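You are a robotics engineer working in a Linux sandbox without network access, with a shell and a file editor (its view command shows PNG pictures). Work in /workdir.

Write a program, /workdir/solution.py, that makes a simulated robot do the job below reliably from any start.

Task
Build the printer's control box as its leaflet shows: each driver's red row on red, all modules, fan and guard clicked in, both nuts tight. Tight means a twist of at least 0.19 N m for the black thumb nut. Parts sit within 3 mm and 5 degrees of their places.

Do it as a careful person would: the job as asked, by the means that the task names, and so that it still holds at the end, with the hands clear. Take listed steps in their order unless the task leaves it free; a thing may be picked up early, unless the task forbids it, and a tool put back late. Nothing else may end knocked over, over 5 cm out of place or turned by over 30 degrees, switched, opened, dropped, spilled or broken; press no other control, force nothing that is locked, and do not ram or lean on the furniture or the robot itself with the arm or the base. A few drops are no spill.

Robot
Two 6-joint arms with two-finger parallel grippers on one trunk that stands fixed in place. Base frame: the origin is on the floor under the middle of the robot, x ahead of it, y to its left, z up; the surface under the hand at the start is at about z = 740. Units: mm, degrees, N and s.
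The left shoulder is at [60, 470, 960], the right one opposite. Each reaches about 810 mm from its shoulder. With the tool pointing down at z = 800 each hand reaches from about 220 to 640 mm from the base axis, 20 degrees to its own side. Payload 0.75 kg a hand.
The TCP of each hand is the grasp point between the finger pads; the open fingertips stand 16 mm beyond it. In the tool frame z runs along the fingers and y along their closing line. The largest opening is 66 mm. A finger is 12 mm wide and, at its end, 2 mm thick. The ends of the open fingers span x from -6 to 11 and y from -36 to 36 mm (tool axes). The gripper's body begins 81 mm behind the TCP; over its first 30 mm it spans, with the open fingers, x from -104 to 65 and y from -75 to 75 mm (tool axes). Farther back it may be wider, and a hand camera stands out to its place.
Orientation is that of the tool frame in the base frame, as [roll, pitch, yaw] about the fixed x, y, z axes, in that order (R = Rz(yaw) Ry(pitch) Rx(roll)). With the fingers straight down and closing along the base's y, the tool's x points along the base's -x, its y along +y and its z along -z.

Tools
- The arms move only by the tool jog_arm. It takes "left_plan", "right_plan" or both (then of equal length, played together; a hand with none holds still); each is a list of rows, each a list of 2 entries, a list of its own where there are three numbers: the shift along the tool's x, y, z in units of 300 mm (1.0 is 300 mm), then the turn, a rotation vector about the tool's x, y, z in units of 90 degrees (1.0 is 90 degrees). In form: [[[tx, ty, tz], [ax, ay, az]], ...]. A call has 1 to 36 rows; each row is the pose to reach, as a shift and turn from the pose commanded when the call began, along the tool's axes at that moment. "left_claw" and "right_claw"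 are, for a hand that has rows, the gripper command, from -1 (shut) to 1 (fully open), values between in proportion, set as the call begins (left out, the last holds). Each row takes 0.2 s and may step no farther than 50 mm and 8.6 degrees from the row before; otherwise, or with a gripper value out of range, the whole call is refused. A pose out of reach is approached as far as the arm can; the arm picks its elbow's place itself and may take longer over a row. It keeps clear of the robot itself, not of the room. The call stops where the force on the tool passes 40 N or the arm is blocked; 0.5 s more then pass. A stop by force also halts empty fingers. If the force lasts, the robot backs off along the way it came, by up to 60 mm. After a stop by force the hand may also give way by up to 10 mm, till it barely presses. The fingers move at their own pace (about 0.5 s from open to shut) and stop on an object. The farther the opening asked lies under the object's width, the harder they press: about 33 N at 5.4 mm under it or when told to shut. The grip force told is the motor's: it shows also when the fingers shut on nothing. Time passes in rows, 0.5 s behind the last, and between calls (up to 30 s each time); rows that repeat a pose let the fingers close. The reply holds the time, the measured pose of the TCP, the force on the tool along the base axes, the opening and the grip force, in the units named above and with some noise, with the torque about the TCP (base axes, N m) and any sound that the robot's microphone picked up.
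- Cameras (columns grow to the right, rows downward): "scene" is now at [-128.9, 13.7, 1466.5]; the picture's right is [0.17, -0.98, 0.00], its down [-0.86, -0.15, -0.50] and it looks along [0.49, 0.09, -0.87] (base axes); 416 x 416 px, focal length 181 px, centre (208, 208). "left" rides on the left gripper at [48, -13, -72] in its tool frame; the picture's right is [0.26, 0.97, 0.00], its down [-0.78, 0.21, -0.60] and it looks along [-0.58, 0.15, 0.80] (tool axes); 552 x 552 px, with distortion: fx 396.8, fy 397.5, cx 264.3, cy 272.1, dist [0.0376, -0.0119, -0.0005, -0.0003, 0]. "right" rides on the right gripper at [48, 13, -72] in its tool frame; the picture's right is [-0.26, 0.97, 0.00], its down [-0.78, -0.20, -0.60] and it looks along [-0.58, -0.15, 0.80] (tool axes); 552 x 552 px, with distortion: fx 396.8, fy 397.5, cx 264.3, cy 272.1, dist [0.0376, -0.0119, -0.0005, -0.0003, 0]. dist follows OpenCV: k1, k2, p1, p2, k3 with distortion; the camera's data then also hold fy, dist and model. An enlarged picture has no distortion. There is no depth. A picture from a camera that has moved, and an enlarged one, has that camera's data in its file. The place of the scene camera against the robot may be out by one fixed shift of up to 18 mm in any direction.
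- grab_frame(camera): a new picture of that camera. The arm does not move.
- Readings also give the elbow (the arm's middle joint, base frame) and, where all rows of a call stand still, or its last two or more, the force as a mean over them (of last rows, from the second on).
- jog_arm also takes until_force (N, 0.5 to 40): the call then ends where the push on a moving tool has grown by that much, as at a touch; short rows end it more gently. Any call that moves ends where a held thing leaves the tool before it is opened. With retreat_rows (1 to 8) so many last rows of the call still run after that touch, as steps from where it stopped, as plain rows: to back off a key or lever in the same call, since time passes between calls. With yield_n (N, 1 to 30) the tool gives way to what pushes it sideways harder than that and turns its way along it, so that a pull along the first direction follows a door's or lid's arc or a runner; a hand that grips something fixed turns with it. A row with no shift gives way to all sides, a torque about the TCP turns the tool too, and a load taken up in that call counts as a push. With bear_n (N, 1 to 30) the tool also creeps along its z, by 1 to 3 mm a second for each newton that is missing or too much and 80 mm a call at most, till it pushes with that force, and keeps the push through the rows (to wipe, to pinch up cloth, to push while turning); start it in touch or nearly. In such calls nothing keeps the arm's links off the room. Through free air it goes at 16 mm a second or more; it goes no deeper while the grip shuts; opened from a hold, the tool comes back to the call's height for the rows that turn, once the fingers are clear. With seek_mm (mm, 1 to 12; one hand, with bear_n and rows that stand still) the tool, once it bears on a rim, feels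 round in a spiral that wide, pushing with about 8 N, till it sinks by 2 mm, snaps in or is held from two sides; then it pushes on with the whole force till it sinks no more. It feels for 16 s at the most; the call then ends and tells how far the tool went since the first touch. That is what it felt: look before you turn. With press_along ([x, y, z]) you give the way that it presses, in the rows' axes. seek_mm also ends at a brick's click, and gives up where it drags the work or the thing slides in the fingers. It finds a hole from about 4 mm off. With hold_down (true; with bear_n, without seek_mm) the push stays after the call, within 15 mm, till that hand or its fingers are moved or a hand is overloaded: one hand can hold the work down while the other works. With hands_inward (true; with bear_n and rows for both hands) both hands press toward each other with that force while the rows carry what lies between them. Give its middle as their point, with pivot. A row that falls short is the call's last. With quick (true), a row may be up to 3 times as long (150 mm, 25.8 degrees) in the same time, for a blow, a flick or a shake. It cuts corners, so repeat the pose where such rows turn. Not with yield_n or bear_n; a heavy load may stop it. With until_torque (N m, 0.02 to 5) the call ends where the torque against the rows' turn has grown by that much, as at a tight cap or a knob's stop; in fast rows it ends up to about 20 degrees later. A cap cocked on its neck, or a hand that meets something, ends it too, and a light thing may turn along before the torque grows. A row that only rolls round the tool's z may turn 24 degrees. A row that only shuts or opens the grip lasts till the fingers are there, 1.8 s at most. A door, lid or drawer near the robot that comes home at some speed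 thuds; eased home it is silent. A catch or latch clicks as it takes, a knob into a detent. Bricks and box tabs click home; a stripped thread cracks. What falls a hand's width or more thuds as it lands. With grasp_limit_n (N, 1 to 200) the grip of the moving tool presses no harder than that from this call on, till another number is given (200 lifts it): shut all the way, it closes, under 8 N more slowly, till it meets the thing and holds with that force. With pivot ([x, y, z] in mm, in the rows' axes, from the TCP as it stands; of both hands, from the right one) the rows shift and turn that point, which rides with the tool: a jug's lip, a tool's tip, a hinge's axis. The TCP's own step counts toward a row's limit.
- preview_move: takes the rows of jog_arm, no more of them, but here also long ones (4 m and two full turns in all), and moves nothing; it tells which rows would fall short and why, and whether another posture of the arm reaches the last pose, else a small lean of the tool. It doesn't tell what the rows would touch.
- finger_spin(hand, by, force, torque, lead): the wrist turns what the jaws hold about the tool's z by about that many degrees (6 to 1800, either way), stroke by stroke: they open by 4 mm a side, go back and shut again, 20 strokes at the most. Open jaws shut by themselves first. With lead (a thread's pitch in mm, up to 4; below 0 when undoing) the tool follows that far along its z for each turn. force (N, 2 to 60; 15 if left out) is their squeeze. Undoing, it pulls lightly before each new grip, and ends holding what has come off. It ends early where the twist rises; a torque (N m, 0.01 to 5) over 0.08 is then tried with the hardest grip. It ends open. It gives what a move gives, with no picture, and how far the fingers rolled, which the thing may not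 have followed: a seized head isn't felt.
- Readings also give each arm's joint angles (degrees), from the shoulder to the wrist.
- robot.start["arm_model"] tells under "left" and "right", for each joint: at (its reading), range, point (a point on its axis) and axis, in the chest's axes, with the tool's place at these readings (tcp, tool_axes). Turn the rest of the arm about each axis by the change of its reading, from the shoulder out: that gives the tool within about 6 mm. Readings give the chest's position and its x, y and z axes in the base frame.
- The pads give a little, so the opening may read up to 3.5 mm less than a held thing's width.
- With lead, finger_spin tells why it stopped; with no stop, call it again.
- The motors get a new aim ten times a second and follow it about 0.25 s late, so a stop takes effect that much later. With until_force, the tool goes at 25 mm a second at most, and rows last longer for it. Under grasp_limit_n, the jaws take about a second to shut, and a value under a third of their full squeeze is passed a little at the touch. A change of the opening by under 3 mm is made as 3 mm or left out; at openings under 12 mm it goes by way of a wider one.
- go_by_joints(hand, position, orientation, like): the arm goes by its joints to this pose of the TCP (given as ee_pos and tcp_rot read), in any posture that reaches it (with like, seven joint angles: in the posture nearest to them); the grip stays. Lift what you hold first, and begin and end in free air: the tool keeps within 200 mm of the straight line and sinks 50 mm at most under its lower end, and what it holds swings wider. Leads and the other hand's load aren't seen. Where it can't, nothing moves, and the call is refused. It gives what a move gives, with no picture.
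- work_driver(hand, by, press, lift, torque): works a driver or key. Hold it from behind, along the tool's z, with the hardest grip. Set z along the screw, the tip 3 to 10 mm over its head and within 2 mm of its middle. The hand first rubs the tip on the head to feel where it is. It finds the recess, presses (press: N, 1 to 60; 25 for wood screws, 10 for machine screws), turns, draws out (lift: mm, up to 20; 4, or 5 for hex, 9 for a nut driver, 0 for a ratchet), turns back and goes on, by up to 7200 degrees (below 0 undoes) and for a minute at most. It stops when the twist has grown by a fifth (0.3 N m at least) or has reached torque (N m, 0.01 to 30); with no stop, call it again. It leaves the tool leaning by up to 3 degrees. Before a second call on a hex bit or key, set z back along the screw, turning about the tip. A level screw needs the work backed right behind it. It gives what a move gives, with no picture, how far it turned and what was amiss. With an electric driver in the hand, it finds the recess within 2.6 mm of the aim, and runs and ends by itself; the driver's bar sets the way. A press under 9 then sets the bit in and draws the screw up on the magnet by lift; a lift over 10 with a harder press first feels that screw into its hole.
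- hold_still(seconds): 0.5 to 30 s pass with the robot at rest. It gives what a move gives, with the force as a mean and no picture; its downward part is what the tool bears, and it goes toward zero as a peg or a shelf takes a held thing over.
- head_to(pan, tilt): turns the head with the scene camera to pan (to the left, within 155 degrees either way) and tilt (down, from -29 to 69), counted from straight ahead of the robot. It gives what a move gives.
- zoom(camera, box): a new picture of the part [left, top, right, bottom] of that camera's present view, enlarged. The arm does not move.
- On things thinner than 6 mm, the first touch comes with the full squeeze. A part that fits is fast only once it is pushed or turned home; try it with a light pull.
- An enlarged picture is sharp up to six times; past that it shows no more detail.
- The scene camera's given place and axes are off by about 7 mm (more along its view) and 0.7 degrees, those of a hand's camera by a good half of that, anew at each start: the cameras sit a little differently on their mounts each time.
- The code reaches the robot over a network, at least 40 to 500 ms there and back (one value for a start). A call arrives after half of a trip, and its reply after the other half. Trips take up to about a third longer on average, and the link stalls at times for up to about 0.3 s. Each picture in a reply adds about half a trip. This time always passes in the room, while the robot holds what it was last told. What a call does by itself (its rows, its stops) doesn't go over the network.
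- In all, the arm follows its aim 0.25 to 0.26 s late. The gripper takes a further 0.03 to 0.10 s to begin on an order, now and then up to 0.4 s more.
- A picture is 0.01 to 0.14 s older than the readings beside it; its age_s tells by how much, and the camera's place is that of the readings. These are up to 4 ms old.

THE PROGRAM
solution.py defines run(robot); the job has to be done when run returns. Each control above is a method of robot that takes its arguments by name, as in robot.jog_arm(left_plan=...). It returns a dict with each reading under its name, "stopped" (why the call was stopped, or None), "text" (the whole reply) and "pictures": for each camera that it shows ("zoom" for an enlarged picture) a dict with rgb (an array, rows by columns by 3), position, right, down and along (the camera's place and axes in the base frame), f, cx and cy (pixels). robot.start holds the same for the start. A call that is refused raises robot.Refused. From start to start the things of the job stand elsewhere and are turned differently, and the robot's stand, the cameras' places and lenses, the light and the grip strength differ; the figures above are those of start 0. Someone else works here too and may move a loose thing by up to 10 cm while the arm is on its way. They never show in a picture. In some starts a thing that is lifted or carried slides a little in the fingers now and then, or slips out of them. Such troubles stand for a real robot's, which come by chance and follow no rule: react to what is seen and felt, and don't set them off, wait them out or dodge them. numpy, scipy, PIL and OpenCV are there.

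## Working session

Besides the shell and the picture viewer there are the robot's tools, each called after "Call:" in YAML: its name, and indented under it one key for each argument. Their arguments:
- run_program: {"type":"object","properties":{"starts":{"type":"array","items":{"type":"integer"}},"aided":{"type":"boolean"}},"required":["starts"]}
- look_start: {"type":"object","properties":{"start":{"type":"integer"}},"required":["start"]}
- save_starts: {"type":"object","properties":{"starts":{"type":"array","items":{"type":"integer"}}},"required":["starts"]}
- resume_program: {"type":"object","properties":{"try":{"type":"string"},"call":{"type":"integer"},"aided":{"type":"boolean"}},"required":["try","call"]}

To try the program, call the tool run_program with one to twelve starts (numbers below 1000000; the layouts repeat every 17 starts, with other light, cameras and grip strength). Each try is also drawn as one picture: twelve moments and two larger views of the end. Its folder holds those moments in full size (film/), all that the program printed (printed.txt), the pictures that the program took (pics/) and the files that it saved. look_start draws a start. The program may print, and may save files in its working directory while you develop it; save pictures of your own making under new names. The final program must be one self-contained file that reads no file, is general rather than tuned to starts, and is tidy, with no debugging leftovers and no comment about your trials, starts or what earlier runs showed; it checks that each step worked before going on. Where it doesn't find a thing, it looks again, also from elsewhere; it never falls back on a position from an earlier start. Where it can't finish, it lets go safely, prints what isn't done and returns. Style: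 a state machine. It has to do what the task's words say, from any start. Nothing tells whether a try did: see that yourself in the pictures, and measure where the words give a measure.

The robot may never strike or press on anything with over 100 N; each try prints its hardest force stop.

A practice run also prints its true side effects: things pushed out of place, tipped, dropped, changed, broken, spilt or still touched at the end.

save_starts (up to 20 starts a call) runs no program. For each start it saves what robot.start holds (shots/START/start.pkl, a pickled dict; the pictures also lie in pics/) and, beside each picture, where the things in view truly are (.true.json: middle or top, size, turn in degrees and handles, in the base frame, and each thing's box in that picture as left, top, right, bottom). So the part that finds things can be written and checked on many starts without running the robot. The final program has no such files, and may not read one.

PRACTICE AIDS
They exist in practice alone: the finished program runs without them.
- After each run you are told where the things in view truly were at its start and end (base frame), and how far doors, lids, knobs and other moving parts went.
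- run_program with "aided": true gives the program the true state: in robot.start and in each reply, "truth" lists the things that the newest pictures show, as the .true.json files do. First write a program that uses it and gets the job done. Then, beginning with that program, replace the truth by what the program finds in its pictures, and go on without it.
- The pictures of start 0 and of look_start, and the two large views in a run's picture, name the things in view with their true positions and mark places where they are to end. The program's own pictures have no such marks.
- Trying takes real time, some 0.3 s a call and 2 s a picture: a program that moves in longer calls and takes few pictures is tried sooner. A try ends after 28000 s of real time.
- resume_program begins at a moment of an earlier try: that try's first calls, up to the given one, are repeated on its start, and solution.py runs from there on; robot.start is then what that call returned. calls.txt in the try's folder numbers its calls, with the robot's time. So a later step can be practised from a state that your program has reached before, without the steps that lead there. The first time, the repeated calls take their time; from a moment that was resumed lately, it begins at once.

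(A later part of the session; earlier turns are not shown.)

```bash
cd /workdir && cat src/h_things.py src/i_bench.py src/g_survey.py x9.py
```

```text
# ---------------------------------------------------------------- the things on the table

FACING = range(-135, -44, 15)


class Thing:
    """A rigid thing.  Its base is the thing or the arm that carries it, or None on the table."""

    def __init__(self, name, shape, yaws=FACING, stand=0.0):
        self.name, self.shape, self.yaws, self.stand = name, shape, yaws, stand
        self.base, self.local = None, None

    def put(self, base, local):
        self.base, self.local = base, local
        return self

    @property
    def pose(self):
        return self.local if self.base is None else self.base.pose @ self.local

    @property
    def root(self):
        return self.base.root if isinstance(self.base, Thing) else self

    @property
    def offset(self):
        """The pose on the lowest thing of its stack."""
        return np.eye(4) if self.root is self else self.base.offset @ self.local

    def found_at(self, T):
        """Move the whole stack that this thing belongs to."""
        self.root.local = T @ inv(self.offset)

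    def levelled(self):
        """The pose, if the lowest thing of its stack stands squarely on the table."""
        T = self.root.pose
        return flat(T[0, 3], T[1, 3], TABLE + self.root.stand, yaw_of(T)) @ self.offset


class Place:
    """A seat on a thing.  A part first meets it when entry mm higher, and fits it with any of the turns."""

    def __init__(self, home, seat, entry=0.0, turns=(0,)):
        self.home, self.seat, self.entry, self.turns = home, shift(*seat), entry, turns

    @property
    def pose(self):
        return self.home.pose @ self.seat


class Part(Thing):
    """A thing to be fitted."""

    def hold_by(self, floor, top, width, headings, centre=(0, 0)):
        """The fingers take it between floor and top, leaning toward one of the headings."""
        self.floor, self.top, self.width, self.headings, self.centre = floor, top, width, headings, centre
        self.opening = min(width + 14, 66)
        return self

    def belongs(self, *place):
        self.place, self.fitted = Place(*place), False
        return self

    def grip(self, heading, tilt):
        """The tool's pose in the part's frame."""
        R, half = tool_axes(heading, tilt), (self.top - self.floor) / 2
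        beyond = (half - 5 * np.sin(np.radians(abs(tilt)))) / np.cos(np.radians(tilt))
        return pose((*self.centre, self.floor + half) + R @ (beyond * UP - TIP), R)


def raised(T, height):
    return shift(z=height) @ T


# ---------------------------------------------------------------- the bench: what is where, and how to get there

CRUISE, SITE_X = TABLE + 110.0, 290.0
SQUARE, ROUND = range(0, 360, 90), range(0, 360, 15)
SEEN = 0.4


class Bench:

    def __init__(self, robot):
        self.robot = robot
        self.left, self.right = self.arms = [Arm(robot, 'left'), Arm(robot, 'right')]
        self.plate, self.holder = Thing('base plate', plate_shape()), Thing('module holder', holder_shape())
        self.strip, self.rest = Thing('sleeve strip', strip_shape(), range(0, 180, 15)), Thing('board rest', rest_shape())
        self.board = Part('main board', board_shape()).put(self.rest, shift(z=REST_TOP + BOARD_THICKNESS))
        self.board.hold_by(3, 22, 15.9, (0, 180), CAPACITOR).belongs(self.plate, (0, 0, BOARD_TOP), STUD_TOP - BOARD_TOP + BOARD_THICKNESS)
        self.modules = [Part(m.name, m.shape).put(self.holder, shift(*m.in_holder))
                        .hold_by(m.floor, m.shape.corners()[..., 2].max(), m.width, (0, 180))
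                        .belongs(self.board, m.on_board, min(m.socket[2] - 1, 7)) for m in MODULES]
        self.sleeves = [Part(f'{name} sleeve', sleeve_shape()).put(self.strip, shift(26 * side, 0, STRIP_TOP))
                        .hold_by(20, SLEEVE_LENGTH, 13.5, ROUND)
                        .belongs(self.board, (STUD_X * side, 0, 0), STUD_TOP - BOARD_TOP, ROUND)
                        for name, side in (('left', -1), ('right', 1))]
        self.hood = Part('hood', hood_shape()).hold_by(HOOD_ROOF + 1, COLLAR_TOP, 45.4, SQUARE)
        self.hood.belongs(self.plate, (0, 0, PLATE_TOP), STUD_TOP - PLATE_TOP - HOOD_ROOF + 2.4)
        self.nuts = [Part(f'{name} nut', nut_shape(), [0]).hold_by(3, NUT_HEIGHT, 25.4, ROUND)
                     .belongs(self.hood, (STUD_X * side, 0, HOOD_ROOF), STUD_TOP - PLATE_TOP - HOOD_ROOF, ROUND)
                     for name, side in (('left', -1), ('right', 1))]
        self.fan = Part('fan', fan_shape(), range(-135, -45, 15)).hold_by(10, FAN_HEIGHT, 40, SQUARE)
        self.fan.belongs(self.hood, (0, 0, HOOD_ROOF), COLLAR_TOP - HOOD_ROOF, SQUARE)
        self.guard = Part('fan guard', guard_shape(), range(-135, -45, 15)).hold_by(1.5, GUARD_HEIGHT, 45, SQUARE)
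        self.guard.belongs(self.fan, (0, 0, FAN_HEIGHT - 7), 7, SQUARE)
        self.parts = [self.board, *self.modules, *self.sleeves, self.hood, *self.nuts, self.fan, self.guard]
        self.things = [self.holder, self.plate, self.rest, self.strip, *self.parts]
        self.drift = np.eye(4)

    # ---- what is where

    def whole(self, thing, without=None):
        """The shape of a thing with all that it carries."""
        shape = Shape().add(thing.shape)
        for other in self.things:
            if other.base is thing and other is not without:
                shape.add(self.whole(other, without), other.local[:3, 3])
        return shape

    def scenery(self, without=None):
        """The shape and pose of each stack, leaving out one thing with all that it carries."""
        return [(self.whole(thing, without), thing.pose) for thing in self.things
                if thing.root is thing and thing is not without and thing.local is not None]

    def look(self, pic, thing, doubt):
        """Measure a thing that lies within doubt mm of where it is thought to be.  Tells whether it was seen."""
        spread = (doubt, doubt, 1.5, 0.5, 0.5, max(1, doubt / 4))
        T, share = locate(pic, [(self.whole(thing), thing.levelled())] + self.scenery(thing), doubt, spread)
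        if share > SEEN:
            thing.found_at(T)
        return share > SEEN

    def look_in_hand(self, pic, part):
        """Measure how the part lies in the fingers.  Tells whether it was seen."""
        tool = part.base.tool
        others = [(shape, inv(tool) @ T) for shape, T in self.scenery(part)]
        pic = pic.within(tool)
        T, share = locate(pic, [(part.shape, part.local)] + others, 2, (1.5, 0.5, 0.8, 0.7, 2, 1))
        if share < max(SEEN, 0.85 * part.likeness):
            slid = locate(pic, [(part.shape, part.local)] + others, 8, (5, 0.7, 5, 2, 8, 4))
            T, share = max((T, share), slid, key=lambda fit: fit[1])
        if share > SEEN:
            part.local, part.likeness = T, share
        return share > SEEN

    def overview(self):
        data = self.robot.grab_frame(camera='scene')['pictures']['scene']
        whole = Picture(data, camera_pose(data))
        pics = []
        for x in (370, 640):
            for y in (370, 150, -50, -250):
                (u, v), = whole.project(np.eye(4), [(x, y, TABLE + 15)])
                half = 0.2 * whole.f
                box = [int(u - half), int(v - half), int(u + half), int(v + half)]
                data = self.robot.zoom(camera='scene', box=box)['pictures']['zoom']
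                pics.append(Picture(data, self.drift @ camera_pose(data)))
        return top_view(pics)

    def survey(self, things):
        """Find these things on the table with the head camera."""
        view = self.overview()
        for thing in things:
            thing.root.local = None
        for thing in things:
            for shape, T in self.scenery():
                for corners in shape.corners():
                    view.hide(T, corners, 1)
            thing.root.local = shift(z=TABLE)
            T, merit = search(view, self.whole(thing), [spin(yaw) @ thing.pose for yaw in thing.yaws])
            thing.found_at(T)

    def calibrate(self):
        """Learn how the cameras sit on the hands, and where the hands truly are for their readings."""
        sightings = []
        rough = {thing: thing.pose for thing in (self.board, self.holder, self.plate)}
        for arm, own in ((self.left, self.board), (self.right, self.holder)):
            shots = []
            for gap in (43, 23, 66):
                arm.claw(gap)
                shots.append((arm.shot(), arm.gap))
            arm.mount, share = fit_mount(shots, MOUNTS[arm.name])
            views = ((own, 0, 0, 300), (own, -50, 0, 260), (own, 50, 10, 260), (own, 0, 30, 240), (own, -25, -10, 210),
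                     (own, 70, 0, 220), (own, -70, 15, 280), (own, 25, 20, 200),
                     (self.plate, 0, 25, 300), (self.plate, 35, 10, 260), (self.plate, -35, 15, 240))
            for k, (thing, turn, tilt, distance) in enumerate(views):
                point = thing.pose[:3, 3]
                arm.move(arm.viewpoint(point, arm.bearing(point) + turn, tilt, distance))
                doubt = 45 if sum(s[0] is arm for s in sightings) < 3 or k == 8 else 10
                T, share = locate(arm.picture(), [(self.whole(thing), thing.pose)], doubt, (30, 30, 30, 4, 4, 4))
                if share > 0.35:
                    sightings.append((arm, arm.q, thing, inv(arm.tool) @ T))
                if k in (0, 2, 7, 10):
                    for seen, T in calibrate(self.arms, sightings).items():
                        seen.found_at(T)
            self.park(arm)
        self.drift = shift(*np.mean([thing.pose[:2, 3] - T[:2, 3] for thing, T in rough.items()], axis=0))
        for thing in (self.hood, self.strip, self.fan, self.guard, *self.nuts):
            thing.found_at(self.drift @ thing.pose)

    # ---- moving about

    def travel(self, arm, *targets, claw=None):
        """Go to the first target at a height that clears everything, and on through the others."""
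        hang = max([part.floor + 10 for part in self.parts if part.base is arm] + [0])
        ends = [raised(T, max(CRUISE + hang - apply(T, TIP)[2], 0)) for T in (arm.tool, targets[0])]
        arm.move(*ends, *targets, claw=claw)

    def park(self, arm):
        home = pose((220, 520 * arm.side, 1080), tool_axes(0))
        if norm(arm.miss(home, TIP)) > 60:
            self.travel(arm, home)

    def strain(self, arm, tool, hand, scenery):
        """How awkward a pose of the tool is, for the arm's reach and for the room round the hand."""
        stretch, turn = arm.stretch(tool), abs(wrap(yaw_of(tool @ pose(turn=tool_axes(0))) - arm.bearing(tool[:3, 3])))
        if stretch > REACH or turn > 125:
            return np.inf
        points = apply(tool, hand)
        room = points[:, 2] - TABLE
        for shape, T in scenery:
            if norm(T[:3, 3] - tool[:3, 3]) < 300:
                room = np.minimum(room, shape.distance(apply(inv(T), points)))
        needed = 1 + 0.05 * np.linalg.norm(hand - TIP, axis=1)
        tight = (needed / np.maximum(room, 0.01)).max()
        return np.inf if tight > 2 else 0.25 * max(stretch - 560, 0) + 0.03 * turn + 10 * tight ** 2

    def plan(self, part, place, steepest=54):
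        """The best arm, grip and turn with which to take the part and set it down at the place; or None."""
        best = (np.inf, None)
        scenery = self.scenery(part)
        for arm in self.arms:
            hand = hand_points(arm.mount, part.opening)
            for tilt in range(0, steepest + 1, 3):
                if 0.3 * tilt > best[0]:
                    break
                there = {}
                for heading in part.headings:
                    grip = part.grip(heading, tilt)
                    here = self.strain(arm, part.pose @ grip, hand, scenery) + 0.3 * tilt
                    for turn in place.turns if here < best[0] else ():
                        key = (heading + turn) % 360
                        if key not in there:
                            there[key] = self.strain(arm, place.pose @ spin(turn) @ grip, hand, scenery)
                        if here + there[key] < best[0]:
                            best = (here + there[key], (arm, grip, turn))
        return best[1]

    def site(self):
        """Where the plate can be pulled to, nearly straight forward, so that both hands reach all of it."""
        start = self.plate.levelled()
        rim = lattice((-102, -74, 3), (102, 74, 3), 12)
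        others = self.scenery(self.plate)

        def end(swerve):
            way = start[:3, :3] @ rot((0, 0, swerve)) @ (0, -1, 0)
            return shift(*way * (SITE_X - start[0, 3]) / way[0]) @ start

        def cost(swerve):
            steps = [nudged(start, between(start, end(swerve)) * share) @ spin(0.4 * swerve * share) for share in (0.2, 0.4, 0.6, 0.8, 1)]
            rooms = [min(shape.distance(apply(inv(there) @ T, rim)).min() for shape, there in others) for T in steps]
            return max(steps[-1][1, 3], 20) + 0.06 * swerve ** 2 + 2 * sum(max(18 - room, 0) ** 2 for room in rooms)

        return end(min(range(-15, 16, 3), key=cost))


# ---------------------------------------------------------------- the table as the head camera sees it

NEAR, FAR, RIGHT, LEFT = 190.0, 730.0, -350.0, 480.0


def camera_pose(data):
    axes = np.column_stack([data['right'], data['down'], data['along']])
    return pose(data['position'], Rotation.from_matrix(axes).as_matrix())


def top_view(pics):
    """The pictures of one camera as a single one that looks straight down, with a pixel for each mm of table."""
    x, y, z = pics[0].at[:3, 3]
    size = 960
    data = {'f': z - TABLE, 'cx': LEFT + 60 - y, 'cy': FAR + 190 - x, 'rgb': np.zeros((size, size, 3), np.uint8)}
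    at = pose((x, y, z), [[0, -1, 0], [-1, 0, 0], [0, 0, -1]])
    rows, columns = np.mgrid[:size, :size]
    ground = at[:3, 3] + data['f'] * Picture(data, at).rays(np.c_[columns.ravel(), rows.ravel()])
    total, count = np.zeros((size, size, 3), 'f4'), np.zeros((size, size, 1), 'f4')
    for pic in pics:
        where = pic.project(np.eye(4), ground).reshape(size, size, 2).astype('f4')
        weight = np.maximum(np.minimum(where - 1, pic.size - 2 - where).min(2, keepdims=True), 0) ** 2
        total += weight * cv2.remap(pic.rgb, where, None, cv2.INTER_CUBIC)
        count += weight
    view = Picture(dict(data, rgb=(total / (count + 1e-6)).astype(np.uint8)), at)
    view.clear = (count[..., 0] > 0).astype(np.uint8)
    return view


def colour_match(pic, things):
    """How well the hue and the brightness of the first thing agree with the picture, from 0 to 1."""
    box = np.clip(pic.outline(*things[0]), 0, pic.size)
    pixels = np.stack(np.meshgrid(np.linspace(box[0], box[2], 30), np.linspace(box[1], box[3], 30)), 2).reshape(-1, 2)
    pixels = pixels[pic.shows(pixels)]
    _, colour, index = pic.trace(things, pixels)
    if (index == 0).sum() < 10:
        return 0.0
    seen = pic.rgb[pixels[:, 1].round().astype(int), pixels[:, 0].round().astype(int)]
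    ratio = np.log(seen[index == 0].mean(0) + 20) - np.log(colour[index == 0].mean(0) + 20)
    return float(np.exp(-0.5 * (((ratio - ratio.mean()) ** 2).sum() / 0.3 ** 2 + (ratio.mean() + 0.25) ** 2 / 0.5 ** 2)))


def search(view, shape, attitudes):
    """The best place for the shape in the top view, in any of the attitudes (poses over the origin), and its merit."""
    level = (500, 500, 0.1, 0.1, 0.1, 30)
    found = []
    for x in np.linspace(NEAR, FAR, 5)[1::2]:
        for y in np.linspace(RIGHT, LEFT, 7)[1::2]:
            for attitude in attitudes:
                found.append(slide_match(view, [(shape, shift(x, y) @ attitude)], level, 140, detail=40))
    best, tried = (None, 0.0), []
    for T, _ in sorted(found, key=lambda entry: -entry[1]):
        if len(tried) >= 6 or any(norm(between(T, other) / (15, 15, 1, 20, 20, 20)) < 1 for other in tried):
            continue
        tried.append(T)
        T, _ = slide_match(view, [(shape, T)], level, 15, np.arange(-9, 10, 3))
        T, share, _ = edge_fit([view], [(shape, T)], (T, (10, 10, 0.1, 0.1, 0.1, 10)), (4, 2))
        _, likeness = slide_match(view, [(shape, T)], level, 1)
        merit = (share * max(likeness, 0) * colour_match(view, [(shape, T)])) ** (1 / 3)
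        if merit > best[1]:
            best = (T, merit)
    return best
def run(robot):
    job=load_state('/workdir/runs/%s/state_%d.pkl'%RESUME,Counting(robot))
    if 'PATCH' in globals(): PATCH(job)
    drive(job,getattr(job,job._next),globals().get('UNTIL'))
```

```bash
cd /workdir && cat src/d_vision.py src/e_fingers.py
```

```text
# ---------------------------------------------------------------- fitting models to pictures

TONES = np.array([[0.33, 0.33, 0.33], [0.7, -0.7, 0.0], [-0.35, -0.35, 0.7]], 'f4').T


class Picture:
    """A picture without distortion, from a camera at the pose `at`."""

    def __init__(self, data, at):
        self.f, self.centre, self.at = data['f'], np.array([data['cx'], data['cy']]) - 0.5, at
        self.rgb = data['rgb']
        self.size = self.rgb.shape[0]
        self.tones = self.rgb.astype('f4') @ TONES
        self.clear = np.ones(self.rgb.shape[:2], np.uint8)
        self.reliefs = {}

    def within(self, frame):
        """The same picture for poses that are given in this frame."""
        other = copy.copy(self)
        other.at = inv(frame) @ self.at
        return other

    def project(self, T, points):
        X = apply(inv(self.at) @ T, points)
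        return X[:, :2] / np.maximum(X[:, 2:], 1.0) * self.f + self.centre

    def rays(self, pixels):
        return np.c_[(pixels - self.centre) / self.f, np.ones(len(pixels))] @ self.at[:3, :3].T

    def shows(self, pixels, margin=3):
        inside = ((pixels > margin) & (pixels < self.size - 1 - margin)).all(1)
        cell = np.clip(pixels, 0, self.size - 1).astype(int)
        return inside & (self.clear[cell[:, 1], cell[:, 0]] > 0)

    def trace(self, things, pixels):
        """Depth, colour and index of the thing (a shape with its pose) that each pixel should show."""
        rays = self.rays(pixels)
        depth, colour = np.full(len(rays), np.inf), np.tile(np.array(WOOD, float), (len(rays), 1))
        index = np.full(len(rays), -1)
        for k, (shape, T) in enumerate(things):
            d, c = shape.cast(apply(inv(T), self.at[:3, 3]), rays @ T[:3, :3])
            nearer = d < depth
            depth[nearer], colour[nearer], index[nearer] = d[nearer], c[nearer], k
        return depth, colour, index

    def motion(self, T, points):
        """How the points' pixels move with a step of T (see nudged): an N x 2 x 6 array."""
        arm = points @ T[:3, :3].T
        X = (arm + T[:3, 3] - self.at[:3, 3]) @ self.at[:3, :3]
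        lens = np.zeros((len(X), 2, 3))
        lens[:, 0, 0] = lens[:, 1, 1] = 1
        lens[:, :, 2] = -X[:, :2] / X[:, 2:]
        lens = lens @ self.at[:3, :3].T * (self.f / X[:, 2])[:, None, None]
        return np.concatenate([lens, np.cross(arm[:, None], lens) * np.pi / 180], axis=2)

    def outline(self, shape, T):
        """The box (left, top, right, bottom) that holds the shape's image."""
        pixels = self.project(T, shape.corners().reshape(-1, 3))
        return np.r_[pixels.min(0), pixels.max(0)]

    def hide(self, T, points, margin):
        """Leave out the convex patch that the points span, and margin pixels round it."""
        hull = cv2.convexHull(np.clip(self.project(T, points), -20000, 20000).astype(np.int32))
        cv2.fillConvexPoly(self.clear, hull, 0)
        cv2.polylines(self.clear, [hull], True, 0, 2 * int(margin) + 1)
        self.reliefs = {}

    def relief(self, factor, width):
        if (factor, width) not in self.reliefs:
            size = self.size // factor
            crop = slice(0, size * factor)
            tones = cv2.resize(self.tones[crop, crop], (size, size), interpolation=cv2.INTER_AREA)
            clear = cv2.resize(self.clear[crop, crop] * 255, (size, size), interpolation=cv2.INTER_AREA) > 250
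            self.reliefs[factor, width] = relief(tones, clear, width)
        return self.reliefs[factor, width]


def relief(tones, clear, width):
    """Local contrast, levelled so that no bright spot outweighs the rest."""
    weight = clear.astype('f4')[..., None]
    tones = tones * weight

    def mean(sigma):
        return cv2.GaussianBlur(tones, (0, 0), sigma) / (cv2.GaussianBlur(weight, (0, 0), sigma)[..., None] + 1e-3)

    detail = (mean(0.8) - mean(width)) * weight
    return detail / np.sqrt((detail ** 2).sum(2, keepdims=True) + 12.0 ** 2)


def sketch(pic, things, factor, width, beyond=0):
    """The relief that the first thing should give in the shrunk picture, with its corner and 3-D points."""
    shape, T = things[0]
    size = pic.size // factor
    box = (pic.outline(shape, T) / factor + (-6, -6, 7, 7)).astype(int)
    left, top, right, bottom = np.clip(box, -beyond, size + beyond)
    if right - left < 14 or bottom - top < 14:
        return None
    rows, columns = np.mgrid[top:bottom, left:right]
    pixels = (np.c_[columns.ravel(), rows.ravel()] + 0.5) * factor - 0.5
    depth, colour, index = pic.trace(things, pixels)
    own = (index == 0).reshape(rows.shape)
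    if own.sum() < 30:
        return None
    points = apply(inv(T), pic.at[:3, 3] + pic.rays(pixels) * np.where(index == 0, depth, 0)[:, None])
    near = cv2.dilate(own.astype(np.uint8), np.ones((9, 9), np.uint8))
    tones = colour.astype('f4').reshape(*rows.shape, 3) @ TONES
    return relief(tones, np.ones_like(own), width) * near[..., None], np.array([left, top]), points.reshape(*rows.shape, 3), own


def solve_points(pic, T, points, pixels, prior, noise):
    """The pose near the prior (pose, spreads) that lays the points on the pixels."""
    for scale in (6, 3, 1.5, 1, 1):
        miss = pixels - pic.project(T, points)
        weight = 1 / (1 + (miss ** 2).sum(1) / (scale * noise) ** 2) / noise ** 2
        J = pic.motion(T, points)
        stiffness = np.diag(1 / np.asarray(prior[1], float) ** 2)
        T = nudged(T, np.linalg.solve(np.einsum('nki,n,nkj->ij', J, weight, J) + stiffness,
                                      np.einsum('nki,n,nk->i', J, weight, miss) + stiffness @ between(T, prior[0])))
    return T


def slide_match(pic, things, spread, reach, turns=(0,), sizes=(1,), detail=100):
    """Slide the first thing's sketch over the picture, by up to reach pixels.  Gives its pose and the likeness."""
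    shape, T = things[0]
    box = pic.outline(shape, T)
    factor = int(np.clip(round(max(box[2:] - box[:2]) / detail), 1, 4))
    steps = int(min(reach, pic.size) / factor) + 1
    drawn = sketch(pic, things, factor, 4.0, min(steps, 40))
    if drawn is None:
        return T, 0.0
    pattern, corner, points, own = drawn
    seen = pic.relief(factor, 4.0)
    pad = steps + 41
    seen = cv2.copyMakeBorder(seen, pad, pad, pad, pad, cv2.BORDER_CONSTANT)
    height, width = own.shape
    left, top = corner + pad - steps
    window = seen[top:top + height + 2 * steps, left:left + width + 2 * steps]
    best = (-1.0, None)
    for turn in turns:
        for size in sizes:
            warp = cv2.getRotationMatrix2D((width / 2, height / 2), turn, size)
            warped = cv2.warpAffine(pattern, warp, (width, height))
            _, score, _, where = cv2.minMaxLoc(cv2.matchTemplate(window, warped, cv2.TM_CCORR))
            score /= np.sqrt((warped ** 2).sum() * (pattern ** 2).sum()) + 1e-6
            if score > best[0]:
                warp[:, 2] += corner + where - steps
                best = (score, warp)
    rows, columns = np.nonzero(own)
    some = np.linspace(0, len(rows) - 1, 40).astype(int)
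    pixels = (np.c_[columns[some], rows[some], np.ones(40)] @ best[1].T + 0.5) * factor - 0.5
    chosen = points[rows[some], columns[some]]
    start = nudged(T, np.r_[np.diff(pic.rays(np.array([pic.project(T, chosen).mean(0), pixels.mean(0)])), axis=0)[0]
                            * (inv(pic.at) @ T)[2, 3], 0, 0, 0])
    return solve_points(pic, start, chosen, pixels, (T, spread), 4.0 * factor), best[0]


def patch_match(pic, things, prior, factor, steps=5):
    """Refine the first thing's pose by sliding small patches of its sketch."""
    T = things[0][1]
    drawn = sketch(pic, things, factor, 3.0)
    if drawn is None:
        return T
    pattern, corner, points, own = drawn
    seen = cv2.copyMakeBorder(pic.relief(factor, 3.0), steps, steps, steps, steps, cv2.BORDER_CONSTANT)
    half = 10
    marks, pixels = [], []
    strength = cv2.cornerMinEigenVal(np.abs(pattern).sum(2) + pattern[..., 0] + pattern[..., 1], 9) * own
    for _ in range(60):
        _, peak, _, (column, row) = cv2.minMaxLoc(strength)
        if peak < 1e-3:
            break
        cv2.circle(strength, (column, row), 8, 0, -1)
        top, left = max(row - half, 0), max(column - half, 0)
        patch = pattern[top:row + half + 1, left:column + half + 1]
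        y, x = top + corner[1], left + corner[0]
        window = seen[y:y + patch.shape[0] + 2 * steps, x:x + patch.shape[1] + 2 * steps]
        _, score, _, where = cv2.minMaxLoc(cv2.matchTemplate(window, patch, cv2.TM_CCORR_NORMED))
        if score > 0.45:
            marks.append(points[row, column])
            pixels.append((corner + (column, row) + where - steps + 0.5) * factor - 0.5)
    if len(marks) < 4:
        return T
    return solve_points(pic, T, np.array(marks), np.array(pixels), prior, 0.8 * factor)


def visible_edges(pic, things, spacing):
    """The first thing's visible edge points, their normals in the picture, and the change of tone across them."""
    shape, T = things[0]
    points, ways = shape.edge_points(apply(inv(T), pic.at[:3, 3]), spacing / pic.f)
    pixels = pic.project(T, points)
    keep = np.nonzero(pic.shows(pixels))[0]
    depth = pic.trace(things, pixels[keep])[0]
    keep = keep[depth > apply(inv(pic.at) @ T, points[keep])[:, 2] - 0.15]
    across = unit(pic.project(T, points[keep] + 0.1 * ways[keep]) - pixels[keep])[:, ::-1] * (1, -1)
    colour = pic.trace(things, np.vstack([pixels[keep] + 1.2 * across, pixels[keep] - 1.2 * across]))[1]
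    change = (colour[:len(keep)] - colour[len(keep):]) @ TONES
    marked = np.linalg.norm(change, axis=1) > 12
    return points[keep[marked]], across[marked], unit(change[marked]), keep[marked]


def edge_profiles(pic, pixels, across, change, reach):
    """Along each normal, the peaks of the expected change of tone: their offsets and strengths (0 to 1)."""
    offsets = np.arange(-reach - 1.0, reach + 1.01, 0.5)
    line = pixels[:, None] + offsets[:, None] * across[:, None]
    tones = 0
    for side in (-1.5, 0, 1.5):
        where = (line + side * across[:, None, ::-1] * (1, -1)).astype('f4')
        tones = tones + cv2.remap(pic.tones, where, None, cv2.INTER_CUBIC, borderMode=cv2.BORDER_REPLICATE) / 3
    slope = (tones[:, 3:] - tones[:, :-3]) / 1.5
    rise = np.einsum('nkc,nc->nk', slope, change)
    size = np.linalg.norm(slope, axis=2) + 1e-6
    value = np.maximum(rise, 0) * np.sqrt(np.clip(rise / size, 0, 1))
    before, here, after = value[:, :-2], value[:, 1:-1], value[:, 2:]
    peak = (here > before) & (here >= after)
    where = offsets[1:-4] + 0.75 + 0.25 * (after - before) / np.maximum(2 * here - before - after, 1e-6) * peak
    return where, peak * here ** 2 / (here ** 2 + 5.0 ** 2)


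def nearest_peaks(where, strength, expected, width):
    pick = np.argmax(strength * np.exp(-0.5 * ((where - expected[:, None]) / width) ** 2), axis=1)
    rows = np.arange(len(pick))
    miss = where[rows, pick] - expected
    return miss, strength[rows, pick] / (1 + (miss / width) ** 2) ** 2


def edge_fit(pics, things, prior, reaches=(6, 3)):
    """Fit the first thing's edges.  Gives its pose, the share of edges found and the pose's stiffness."""
    shape, T = things[0]
    base = np.diag(1 / np.asarray(prior[1], float) ** 2)
    stiffness, share = base, 0.0
    for reach in reaches:
        rows = []
        for pic in pics:
            box = np.clip(pic.outline(shape, T), 0, pic.size)
            spacing = np.clip(max(box[2:] - box[:2]) / 50, 3, 8)
            points, across, change, _ = visible_edges(pic, [(shape, T)] + list(things[1:]), spacing)
            if len(points):
                rows.append((np.einsum('nk,nki->ni', across, pic.motion(T, points)),
                             *edge_profiles(pic, pic.project(T, points), across, change, reach)))
        if sum(len(row[0]) for row in rows) < 12:
            return T, 0.0, base
        J, where, strength = (np.vstack(part) for part in zip(*rows))
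        step, trust = np.zeros(6), min(1.0, 150 / len(J))
        for width in np.geomspace(0.6 * reach, 0.8, 6):
            miss, weight = nearest_peaks(where, strength, J @ step, width)
            stiffness = J.T @ (J * weight[:, None]) * trust + base
            step += np.linalg.solve(stiffness, J.T @ (weight * miss) * trust + base @ (between(T, prior[0]) - step))
        miss, weight = nearest_peaks(where, strength, J @ step, 1.5)
        T, share = nudged(T, step), weight.mean()
    return T, share, stiffness


def locate(pic, things, doubt, spread):
    """Fit the first thing, which may lie doubt mm from its given pose.  Gives its pose and the share of edges found."""
    shape, T = things[0]
    prior, others = (T, spread), list(things[1:])
    reach = doubt * pic.f / norm(T[:3, 3] - pic.at[:3, 3])
    if reach > 14:
        turn = min(2 * spread[5], 9)
        T, _ = slide_match(pic, things, spread, reach, (-turn, -turn / 2, 0, turn / 2, turn), (0.94, 1, 1.06))
    if reach > 5:
        box = np.clip(pic.outline(shape, T), 0, pic.size)
        factor = int(np.clip(max(box[2:] - box[:2]) / 130, 1, 3))
        for factor in (factor, max(factor - 1, 1 + (factor > 1))):
            T = patch_match(pic, [(shape, T)] + others, prior, factor)
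    return edge_fit([pic], [(shape, T)] + others, prior)[:2]


# ---------------------------------------------------------------- the fingers as their own camera sees them

MOUNTS = {'left': pose((48.2, -12.7, -73.9), rot((-31.16, -23.98, 72.44))),
          'right': pose((48.2, 13.3, -73.9), rot((-25.69, -33.37, 100.8)))}
TIP_X, TIP_Z = 2.1, 16.0
# Corners of a finger in the tool frame, with y counted outward from its pad.
TIP_FRONT, TIP_BACK, TIP_OUTER = (7.03, -0.06, 16), (-2.85, 0, 16.4), (7.03, 2.44, 16)
SHANK_OUTER, SHANK_BACK = (15.17, 19.65, -24), (-17.21, 3.95, -24)
BLADE = np.array([TIP_FRONT, TIP_BACK, TIP_OUTER, (-2.85, 2.5, 16.4), (17, 4.5, -33), (17, 23.5, -33), (-28, 6.5, -54), (-28, 25, -54)])
KNUCKLE = np.array([(x, y, z) for x, z in ((17, -33), (29, -41), (35, -52), (34, -61), (-28, -54)) for y in (4.5 - (z + 33) / 12, 28)])


def finger(points, side, gap):
    return np.asarray(points, float) * (1, side, 1) + (0, side * gap / 2, 0)


def hide_fingers(pic, tool, gap):
    for side in (-1, 1):
        for piece in (BLADE, KNUCKLE):
            pic.hide(tool, finger(piece, side, gap), 2 + pic.f / 300)


def lattice(low, high, spacing):
    return np.stack(np.meshgrid(*(np.linspace(a, b, int((b - a) / spacing) + 2) for a, b in zip(low, high))), 3).reshape(-1, 3)


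def hand_points(mount, gap):
    """Points all over the fingers, the camera and the gripper's body, in the tool frame."""
    share = np.r_[np.linspace(0, 0.5, 8), 0.65, 0.8, 1][:, None, None]
    blade = (BLADE[:4] + share * (BLADE[[4, 6, 5, 7]] - BLADE[:4])).reshape(-1, 3)
    fingers = [finger(np.vstack([blade, KNUCKLE]), side, gap) for side in (-1, 1)]
    return np.vstack(fingers + [apply(mount, lattice((-22, -22, -20), (22, 22, 0), 14)), lattice((-104, -75, -111), (65, 75, -81), 31)])


def finger_edges(gap):
    """Points on the fingers' outlines, the outlines' directions, and the way into the finger."""
    points, ways, inward = [], [], []
    for side in (-1, 1):
        for a, b, count, way_in in ((TIP_FRONT, TIP_BACK, 8, (0, 1, -1)), (TIP_BACK, SHANK_BACK, 16, (1, 1, 0)),
                                    (TIP_OUTER, SHANK_OUTER, 16, (-1, -1, 0))):
            a, b = finger([a, b], side, gap)
            points += list(a + (b - a) * np.linspace(0.1, 0.9, count)[:, None])
            ways += [unit(b - a)] * count
            inward += [np.multiply(way_in, (1, side, 1))] * count
    return np.array(points), np.array(ways), np.array(inward)


def fit_mount(shots, nominal):
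    """The camera's pose on the tool, from (picture data, opening) pairs; and the share of edges found."""
    pics = [(Picture(data, nominal), gap) for data, gap in shots]
    base = np.diag(1 / np.array([4, 4, 4, 0.4, 0.4, 0.4]) ** 2)
    brighter = unit((1, 0.1, -0.15))
    to_camera = nominal[:3, 3]
    frame = start = pose(to_camera)
    for reach in (40, 24, 12, 5, 3):
        rows = []
        for pic, gap in pics:
            points, ways, inward = finger_edges(gap)
            points = points - to_camera
            pixels = pic.project(frame, points)
            across = unit(pic.project(frame, points + 0.1 * ways) - pixels)[:, ::-1] * (1, -1)
            across *= -np.sign(((pic.project(frame, points + 0.1 * inward) - pixels) * across).sum(1))[:, None]
            where, strength = edge_profiles(pic, pixels, across, np.tile(brighter, (len(pixels), 1)), reach)
            inner = cv2.remap(pic.tones[..., 0], (pixels[:, None] + (where[..., None] - 3) * across[:, None]).astype('f4'), None, cv2.INTER_LINEAR)
            rows.append((np.einsum('nk,nki->ni', across, pic.motion(frame, points)), where,
                         strength * pic.shows(pixels)[:, None] / (1 + (inner / 70) ** 4)))
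        J, where, strength = (np.vstack(part) for part in zip(*rows))
        step = np.zeros(6)
        for width in np.geomspace(0.7 * reach, 1.0, 10):
            miss, weight = nearest_peaks(where, strength, J @ step, width)
            step += np.linalg.solve(J.T @ (J * weight[:, None]) + base, J.T @ (weight * miss) + base @ (between(frame, start) - step))
        frame = nudged(frame, step)
    return start @ inv(frame) @ nominal, nearest_peaks(where, strength, J @ step, 1.5)[1].mean()
```

```bash
cd /workdir && ./L 036 | tail -60; grep "== state" runs/036_start4/log.txt; ls runs | tail -5
```

```text
-- enter heater relay 
 c360 r slide [-0 -0 -2.5] proud [-0.79 0.52 7.25] F[-7 -15 7] gap 14.3/33
 c361 r slide [-0 -0 -2.5] proud [-1 0.61 7.05] F[-2 -7 11] gap 14.3/33
 c362 r bear 4 proud [-1.35 0.81 6.75] F[-5 -11 13] gap 14.3/33
 c363 r bear 4 proud [-1.09 0.59 4.58] F[-6 -15 13] gap 14.3/33
-- back_off heater relay 
 c364 r rest proud [-1.16 0.58 4.49] F[2 1 -1] gap 14.3/33
 c365 r move err [-0.24 0.2 1 -0.1 0.16 -0.14] proud [-1.32 0.55 24.91] F[0 -0 -8] gap 14.3/33
== state offer at call 365
-- offer heater relay 
 c366 r move err [-2.01 1.27 -0.54 0.42 -0.19 -0.13] proud [8.84 1.29 27.62] F[-8 -15 2] gap 14.3/33
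 v57 c367 look_in_hand doubt 2 share 0.71 moved [-0.15 -0.22 0.19 -0.01 -0.02 0.3] 0.2s
 v58 c367 look doubt 2 share 0.69 moved [0.04 0.08 0.74 -0.08 -0.71 0.03] 0.5s
 c368 r slide [0.67 3.61 -10.03] proud [6.17 1.87 17.58] F[-8 -14 3] gap 14.3/33
 c369 r slide [-0.92 3.82 -6.41] proud [1.96 1.2 10.77] F[-7 -17 4] gap 14.3/33
 c370 r slide [-0.81 1.09 -2.79] proud [1.05 0.77 8.99] F[-7 -15 3] gap 14.3/33
 c371 r slide [-0.65 1.01 -2.8] proud [-0.01 0.08 7.27] F[-6 -13 6] gap 14.3/33
 c371 r close_in miss [-0.01 -0.08 -1.07] askew [0.62 -0.19 -0.4] proud [-0.01 0.08 7.27] F[-6 -13 6] gap 14.3/33
-- enter heater relay 
 c372 r slide [-0 -0 -2.5] proud [-0.51 0.35 6.56] F[-8 -15 7] gap 14.3/33
 c373 r slide [-0 -0 -2.5] proud [-1.06 0.44 6.26] F[-4 -9 10] gap 14.3/33
 c374 r bear 4 proud [-1.29 0.61 5.77] F[-6 -12 13] gap 14.3/33
 c375 r bear 4 proud [-1.23 0.47 4.16] F[-1 -3 14] gap 14.3/33
-- back_off heater relay 
 c376 r rest proud [-0.27 -0.25 5.46] F[-7 -12 -1] gap 14.3/33
 c377 r move err [0.17 0.22 0.2 -0.21 0.07 -0.04] proud [-0.41 0.13 24.1] F[-0 2 -7] gap 14.3/33
== state offer at call 377
-- offer heater relay 
 c378 r move err [1.28 -1.57 -1.12 0.25 -0.15 0.04] proud [11.69 4.61 27] F[-8 -14 2] gap 14.3/33
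 v59 c379 look_in_hand doubt 2 share 0.70 moved [0.03 -0.12 -0.03 -0.22 0.1 0.37] 0.2s
 v60 c379 look doubt 2 share 0.71 moved [-0.54 -0.11 0.93 0.01 -0.79 0.17] 0.4s
 c380 r slide [-2.96 6.5 -9.78] proud [5.1 1.84 17.85] F[-7 -15 2] gap 14.3/33
 c381 r slide [-0.87 2.81 -6.67] proud [3.1 0.74 11.65] F[-7 -15 2] gap 14.3/33
 c382 r slide [-0.29 2.28 -3.65] proud [-0.63 0.54 7.82] F[-8 -18 3] gap 14.3/33
 c383 r slide [-0.43 -0.63 -1.63] proud [-0.83 0.53 7.82] F[-2 -7 4] gap 14.3/33
 c383 r close_in miss [-0.42 -0.83 -1.63] askew [0.13 0.14 -0.58] proud [-0.83 0.53 7.82] F[-2 -7 4] gap 14.3/33
-- enter heater relay 
 c384 r slide [-0 -0 -2.5] proud [-1.17 0.5 7.2] F[-2 -6 5] gap 14.3/33
 c385 r slide [-0 -0 -2.5] proud [-1.17 0.77 6.1] F[-6 -11 8] gap 14.3/33
 c386 r bear 4 proud [-1.2 0.72 5.63] F[1 0 12] gap 14.3/33
 c387 r bear 4 proud [-1.1 0.63 5.13] F[-2 -6 12] gap 14.3/33
-- back_off heater relay 
 c388 r rest proud [0.42 -0.58 5.27] F[-6 -11 -2] gap 14.3/33
 c389 r move err [-0.23 0.2 0.59 -0.21 0.17 -0.04] proud [0.28 -0.6 24.51] F[0 0 -7] gap 14.3/33
== state offer at call 389
-- offer heater relay 
 c390 r move err [0.49 0.11 0.52 0.04 -0.04 0.08] proud [10.05 3.82 28.67] F[-8 -15 2] gap 14.3/33
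 v61 c391 look_in_hand doubt 2 share 0.66 moved [0.04 0.22 -0.03 0.1 0.06 -0.09] 0.2s
 v62 c391 look doubt 2 share 0.70 moved [-0.77 -0.44 0.76 -0.06 -0.71 -0.36] 0.4s
 c392 r slide [-2.45 4.6 -11.65] proud [5.46 2.19 17.7] F[-8 -15 3] gap 14.3/34
 c393 r slide [-1.25 3.16 -6.53] proud [1.99 -0.17 10.81] F[-7 -15 3] gap 14.3/33
 c394 r slide [0.55 1.13 -2.81] proud [0.25 0.11 8.39] F[-8 -15 3] gap 14.3/33
 c395 r slide [-0.02 0.22 -2.19] proud [-0.26 0.16 6.98] F[-7 -16 6] gap 14.3/32
 c395 r close_in miss [-0.1 -0.28 -0.79] askew [0.19 -0.22 0.6] proud [-0.26 0.16 6.98] F[-7 -16 6] gap 14.3/32
-- enter heater relay 
 c396 r slide [-0 -0 -2.5] proud [-0.9 0.42 6.36] F[-7 -16 7] gap 14.3/33
 c397 r slide [-0 -0 -2.5] proud [-1.59 0.81 6.35] F[-4 -10 8] gap 14.3/33
 c398 r bear 4 proud [-1.71 0.92 5.86] F[-0 -4 14] gap 14.3/33
 c399 r bear 4 proud [-1.34 0.71 3.99] F[-7 -15 12] gap 14.3/33
-- back_off heater relay 
== state approach at call 150
== state offer at call 162
== state offer at call 174
== state offer at call 182
== state choose at call 199
== state approach at call 199
== state offer at call 211
== state offer at call 219
== state choose at call 236
== state approach at call 236
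== state offer at call 248
== state choose at call 264
== state approach at call 264
== state offer at call 276
== state offer at call 288
== state choose at call 305
== state approach at call 305
== state offer at call 317
== state offer at call 329
== state offer at call 341
== state offer at call 353
== state offer at call 365
== state offer at call 377
== state offer at call 389
032_start4
033_start4
034_start4
035_start4
036_start4
```

```bash
cd /workdir && for r in 033 034 035 036; do ./L $r | grep -E "^-- (enter|back_off|lower|press|release)|close_in|bear|slide \[-0 -0|wiggle|heard" | sed -E 's/askew.*proud/proud/; s/ gap.*//; s/^ c[0-9]+ r //; s/slide \[-0 -0 /s[/' | tr '\n' ';' | sed 's/-- enter/\n/g' | cut -c1-420; done | tail -32
```

```text
 c90 l close_in miss [-0.34 0.51 -0.2] proud [0.44 0.47 52.9] F[8 -8 5];
 main board ; c91 l wiggle 4 proud [-0.78 -0.94 48.68] F[-9 11 0];-- back_off main board ; c100 l close_in miss [-0.48 0.1 -1.09] proud [0.02 0.57 53.79] F[4 -3 2];
 main board ; c101 l wiggle 4 proud [-0.21 -0.48 48.1] F[-2 2 -1];-- lower main board ; c103 l s[-14] proud [0.23 0.12 38.47] F[2 -0 5]; c104 l s[-14] proud [0.46 -0.22 24.25] F[1 -2 4]; c105 l s[-14] proud [0.21 -0.32 10.13] F[3 -2 3]; c106 l s[-9.63] proud [0.43 -0.74 1.8] F[3 -2 4];
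 c90 l close_in miss [-0.17 0.51 -0.64] proud [0.43 0.31 53.34] F[5 -5 3];
 main board ; c91 l wiggle 4 proud [-1.31 -1.28 50.31] F[-1 2 2];-- back_off main board ; c100 l close_in miss [-0.22 0.08 -0.09] proud [0 0.33 52.79] F[3 -4 3];
 main board ; c101 l wiggle 4 proud [-1.24 -1.23 45.87] F[1 -0 0];-- lower main board ; c103 l s[-14] proud [0.08 -0.22 36.04] F[2 -1 3]; c104 l s[-14] proud [0.42 -0.25 23.18] F[2 -2 3]; c105 l s[-14] proud [0.23 -0.65 8.11] F[2 -3 4]; c106 l s[-7.61] proud [0.06 -1.09 1.48] F[2 -3 4];-- release main board ;close_in miss [0.55 -0.7 -0.25] proud [-0.58 -0.55 7.75] F[-6 -10 4];
 driver 1 ;wiggle 4 proud [-2.09 -0.72 5.85] F[4 2 9];-- back_off driver 1 ;close_in miss [0.01 0.31 0.61] proud [0.36 0.03 6.89] F[-10 -16 4];
 driver 1 ;wiggle 4 proud [-0.37 0.48 2.24] F[-2 -4 5];-- lower driver 1 ;-- press driver 1 ;bear 5 proud [-0.2 0.5 2.05] F[-4 -7 7];bear 5 proud [-0.15 0.42 1.98] F[-3 -5 10];bear 5 proud [-0.14 0.35 1.98] F[2 1 15]; <146 jog_arm> heard: snap;bear 5 proud [0.08 0.17 0.96] F[-7 -7 14];-- release driver 1 ;close_in miss [-0.34 0.29 0.15] proud [0.29 0.34 7.35] F[-9 -15 4];
 driver 2 ;wiggle 4 proud [-0.25 0.53 4.39] F[2 1 4];-- lower driver 2 ;s[-4] proud [-0.29 0.57 2.7] F[1 -0 5];s[-2.2] proud [-0.19 0.46 1.9] F[1 -2 10];-- press driver 2 ;bear 5 proud [-0.24 0.52 1.81] F[-11 -19 10];bear 5 proud [-0.24 0.75 1.61] F[5 4 18];bear 5 proud [-0.13 0.65 1.61] F[-3 -6 17]; <176 jog_arm> heard: snap;bear 5 proud [0.05 0.39 0.66] F[-0 -2 20];-- release driver 2 ;close_in miss [-0.23 -1.54 -0
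 driver 3 ;wiggle 4 proud [-1.44 -1.39 2.38] F[-3 -6 4];-- lower driver 3 ;-- press driver 3 ;bear 5 proud [-1.11 -0.8 1.33] F[5 8 10];bear 5 proud [-0.97 -0.78 1.34] F[1 0 11];bear 5 proud [-0.96 -0.84 1.25] F[-6 -9 12];bear 5 proud [-0.91 -0.62 1.01] F[-4 -6 14];bear 5 proud [-0.91 -0.62 1.01] F[-0 -1 20];bear 5 proud [-0.91 -0.52 0.91] F[1 4 21];bear 5 proud [-1.02 -0.49 0.72] F[2 6 24];bear 5 proud [-1.03 -0.35 0
 driver 3 ;wiggle 4 proud [-1.81 0.74 2.3] F[-6 -12 3];-- lower driver 3 ;-- press driver 3 ;bear 5 proud [-1.41 0.5 2.3] F[-1 -1 7];bear 5 proud [-1.43 0.64 2.11] F[5 7 11];bear 5 proud [-1.33 0.61 2.14] F[-5 -8 11]; <240 jog_arm> heard: snap;bear 5 proud [-1.17 0.42 0.85] F[-6 -7 13];-- release driver 3 ;close_in miss [-0.63 0.49 -0.26] proud [0.3 0.82 7.04] F[-10 -16 3];
 driver 4 ;wiggle 4 proud [-2.27 3.7 7.04] F[-9 -12 5];-- back_off driver 4 ;
close_in miss [0.04 -0.41 -1.43] proud [-0.4 -0.04 8.93] F[-5 -10 4];
 driver 2 ;wiggle 4 proud [-1.67 -0.28 3.32] F[2 3 2];-- lower driver 2 ;s[-2.91] proud [-0.95 -0.67 2] F[-5 -9 2];-- press driver 2 ;bear 5 proud [-0.75 -0.79 1.09] F[-1 -2 8];bear 5 proud [-0.85 -0.76 1] F[6 8 14];bear 5 proud [-0.75 -0.76 1.01] F[4 8 14];bear 5 proud [-0.38 -0.98 0.89] F[-6 -8 15];bear 5 proud [-0.44 -0.92 0.91] F[5 8 20];bear 5 proud [-0.41 -0.85 0.74] F[1 0 22];bear 5 proud [-0.42 -0.72 0.65] F[
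 driver 2 ;wiggle 4 proud [-2.92 -0.33 2.26] F[-4 -5 2];-- lower driver 2 ;-- press driver 2 ;bear 5 proud [-2.54 -0.5 1.45] F[0 2 4];bear 5 proud [-2.53 -0.75 0.98] F[-7 -10 6];bear 5 proud [-2.58 -0.88 0.88] F[-2 -3 11];bear 5 proud [-2.6 -0.87 0.93] F[-0 0 15];bear 5 proud [-2.61 -0.77 0.82] F[10 17 19];bear 5 proud [-2.5 -0.86 0.83] F[2 5 20];bear 5 proud [-2.51 -0.83 0.74] F[3 8 24];bear 5 proud [-2.47 -0.77 0.6
 driver 2 ;wiggle 4 proud [-2.64 -0.73 4.55] F[-10 -15 2];-- back_off driver 2 ;close_in miss [0.01 0.31 0.05] proud [0.27 -0.02 7.45] F[-10 -16 3];
 driver 2 ;wiggle 4 proud [-2.61 -0.33 4.1] F[-0 -2 3];-- lower driver 2 ;s[-3.68] proud [-2.49 -0.47 3.88] F[0 -0 4];s[-3.38] proud [-2.76 -0.1 1.28] F[1 2 7];-- press driver 2 ;bear 5 proud [-3.01 0.07 1.27] F[-2 -5 10];bear 5 proud [-3.07 0.08 1.29] F[6 8 16];bear 5 proud [-3.02 0.1 1.19] F[-3 -4 15];bear 5 proud [-2.88 0.07 1.21] F[-6 -9 17];bear 5 proud [-2.82 -0.02 1.11] F[-7 -10 19];bear 5 proud [-2.83 0.12 0.
close_in miss [-0.51 -0.12 -0.49] proud [-0.13 0.49 7.59] F[-10 -17 3];
 driver 2 ;s[-2.5] proud [-0.61 0.69 6.31] F[-9 -14 6];s[-2.5] proud [-0.91 0.78 6.21] F[-8 -16 7];bear 4 proud [-0.9 0.88 6.1] F[-4 -11 11];bear 4 proud [-0.91 0.99 6.03] F[-11 -19 11];-- back_off driver 2 ;close_in miss [-0.82 -1.91 -1.95] proud [-1.89 0.75 9.04] F[2 1 3];-- back_off driver 2 ;close_in miss [-0.11 -0.21 0.41] proud [-0.19 0.13 6.69] F[-10 -16 2];
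 driver 2 ;s[-2.5] proud [-0.29 0.21 5.78] F[-10 -17 6];s[-2.5] proud [-0.3 0.32 5.79] F[-10 -19 8];bear 4 proud [-0.32 0.56 1.99] F[-9 -16 7];-- lower driver 2 ;-- press driver 2 ;bear 5 proud [-0.32 0.73 1.81] F[-4 -7 12];bear 5 proud [-0.31 0.69 1.71] F[-8 -14 15];bear 5 proud [-0.33 0.84 1.64] F[-6 -9 18]; <195 jog_arm> heard: snap;bear 5 proud [0.29 0.42 0.63] F[-2 -5 20];-- release driver 2 ;close_in miss [-1.6
 driver 3 ;s[-2.5] proud [-0.61 0.26 6.25] F[-6 -10 5];s[-2.5] proud [-0.71 0.35 6.14] F[-5 -10 8];bear 4 proud [-0.72 -0.05 2.19] F[0 -2 8];-- lower driver 3 ;-- press driver 3 ;bear 5 proud [-0.66 0.02 2.11] F[-3 -5 10];bear 5 proud [-0.71 0.09 2] F[-8 -14 12];bear 5 proud [-0.72 0.13 1.92] F[-3 -5 16]; <232 jog_arm> heard: snap;bear 5 proud [-0.32 0.36 0.73] F[1 3 19];-- release driver 3 ;close_in miss [0.14 -0.22
 driver 4 ;s[-2.5] proud [-1.04 0.45 5.6] F[-0 -4 7];s[-2.5] proud [-1.04 0.54 5.5] F[-5 -11 9];bear 4 proud [-0.89 0.34 1.33] F[-3 -7 7];-- lower driver 4 ;-- press driver 4 ;bear 5 proud [-0.9 0.48 1.15] F[2 0 12];bear 5 proud [-0.9 0.38 1.15] F[-2 -5 12]; <260 jog_arm> heard: snap;bear 5 proud [-0.45 0.49 0.36] F[5 5 16];-- release driver 4 ;close_in miss [0.14 -0.26 0.76] proud [-0.24 -0.1 6.34] F[-10 -15 2];
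 driver 5 ;s[-2.5] proud [-0.74 0.07 5.34] F[-10 -16 5];s[-2.5] proud [-0.98 0.15 5.32] F[-6 -11 7];bear 4 proud [-1.24 0.38 5.02] F[-12 -17 10];bear 4 proud [-1.14 0.48 4.92] F[-7 -12 10];-- back_off driver 5 ;close_in miss [-0.43 -0.84 -0.28] proud [-0.98 0.5 7.37] F[-10 -16 3];
 driver 5 ;s[-2.5] proud [-0.8 0.08 4.8] F[-9 -16 4];s[-2.5] proud [-0.9 0.17 4.8] F[-8 -16 7];bear 4 proud [-0.94 0.26 4.69] F[-4 -8 11];bear 4 proud [-0.71 0.21 4.32] F[2 2 6];-- lower driver 5 ;s[-3.82] proud [-0.62 0.25 0.91] F[-4 -8 14];-- press driver 5 ;bear 5 proud [-0.72 0.35 0.81] F[-8 -15 17]; <301 jog_arm> heard: snap;bear 5 proud [-0.18 -0.15 -0.17] F[-4 -8 19];-- release driver 5 ;close_in miss [0.51 0.
 heater relay ;s[-2.5] proud [0.73 -0.3 6.24] F[-10 -18 8];s[-2.5] proud [0.66 -0.2 5.96] F[-9 -17 11];bear 4 proud [0.58 -0.25 5.44] F[-4 -8 12];bear 4 proud [0.44 -0.26 4.06] F[-5 -11 14];-- back_off heater relay ;close_in miss [-0.09 -0.72 -1.13] proud [-0.66 0.12 7.33] F[-8 -17 4];
 heater relay ;s[-2.5] proud [-1.27 0.48 6.62] F[-6 -12 6];s[-2.5] proud [-1.37 0.36 5.92] F[-8 -16 9];bear 4 proud [-1.68 0.44 5.32] F[-5 -11 12];bear 4 proud [-1.46 0.73 4.03] F[-4 -9 13];-- back_off heater relay ;close_in miss [-0.06 0.06 -1.15] proud [0.15 0.14 7.35] F[-5 -11 5];
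 heater relay ;s[-2.5] proud [-0.17 0.05 6.46] F[-5 -10 6];s[-2.5] proud [-0.76 0.63 6.14] F[-1 -6 12];bear 4 proud [-0.72 0.48 4.54] F[-9 -18 10];bear 4 proud [-0.84 0.6 4.25] F[1 -1 12];-- back_off heater relay ;close_in miss [-0.45 -0.67 -1.36] proud [-0.69 0.53 7.55] F[-9 -17 5];
 heater relay ;s[-2.5] proud [-0.79 0.52 7.25] F[-7 -15 7];s[-2.5] proud [-1 0.61 7.05] F[-2 -7 11];bear 4 proud [-1.35 0.81 6.75] F[-5 -11 13];bear 4 proud [-1.09 0.59 4.58] F[-6 -15 13];-- back_off heater relay ;close_in miss [-0.01 -0.08 -1.07] proud [-0.01 0.08 7.27] F[-6 -13 6];
 heater relay ;s[-2.5] proud [-0.51 0.35 6.56] F[-8 -15 7];s[-2.5] proud [-1.06 0.44 6.26] F[-4 -9 10];bear 4 proud [-1.29 0.61 5.77] F[-6 -12 13];bear 4 proud [-1.23 0.47 4.16] F[-1 -3 14];-- back_off heater relay ;close_in miss [-0.42 -0.83 -1.63] proud [-0.83 0.53 7.82] F[-2 -7 4];
 heater relay ;s[-2.5] proud [-1.17 0.5 7.2] F[-2 -6 5];s[-2.5] proud [-1.17 0.77 6.1] F[-6 -11 8];bear 4 proud [-1.2 0.72 5.63] F[1 0 12];bear 4 proud [-1.1 0.63 5.13] F[-2 -6 12];-- back_off heater relay ;close_in miss [-0.1 -0.28 -0.79] proud [-0.26 0.16 6.98] F[-7 -16 6];
 heater relay ;s[-2.5] proud [-0.9 0.42 6.36] F[-7 -16 7];s[-2.5] proud [-1.59 0.81 6.35] F[-4 -10 8];bear 4 proud [-1.71 0.92 5.86] F[-0 -4 14];bear 4 proud [-1.34 0.71 3.99] F[-7 -15 12];-- back_off heater relay ;
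```

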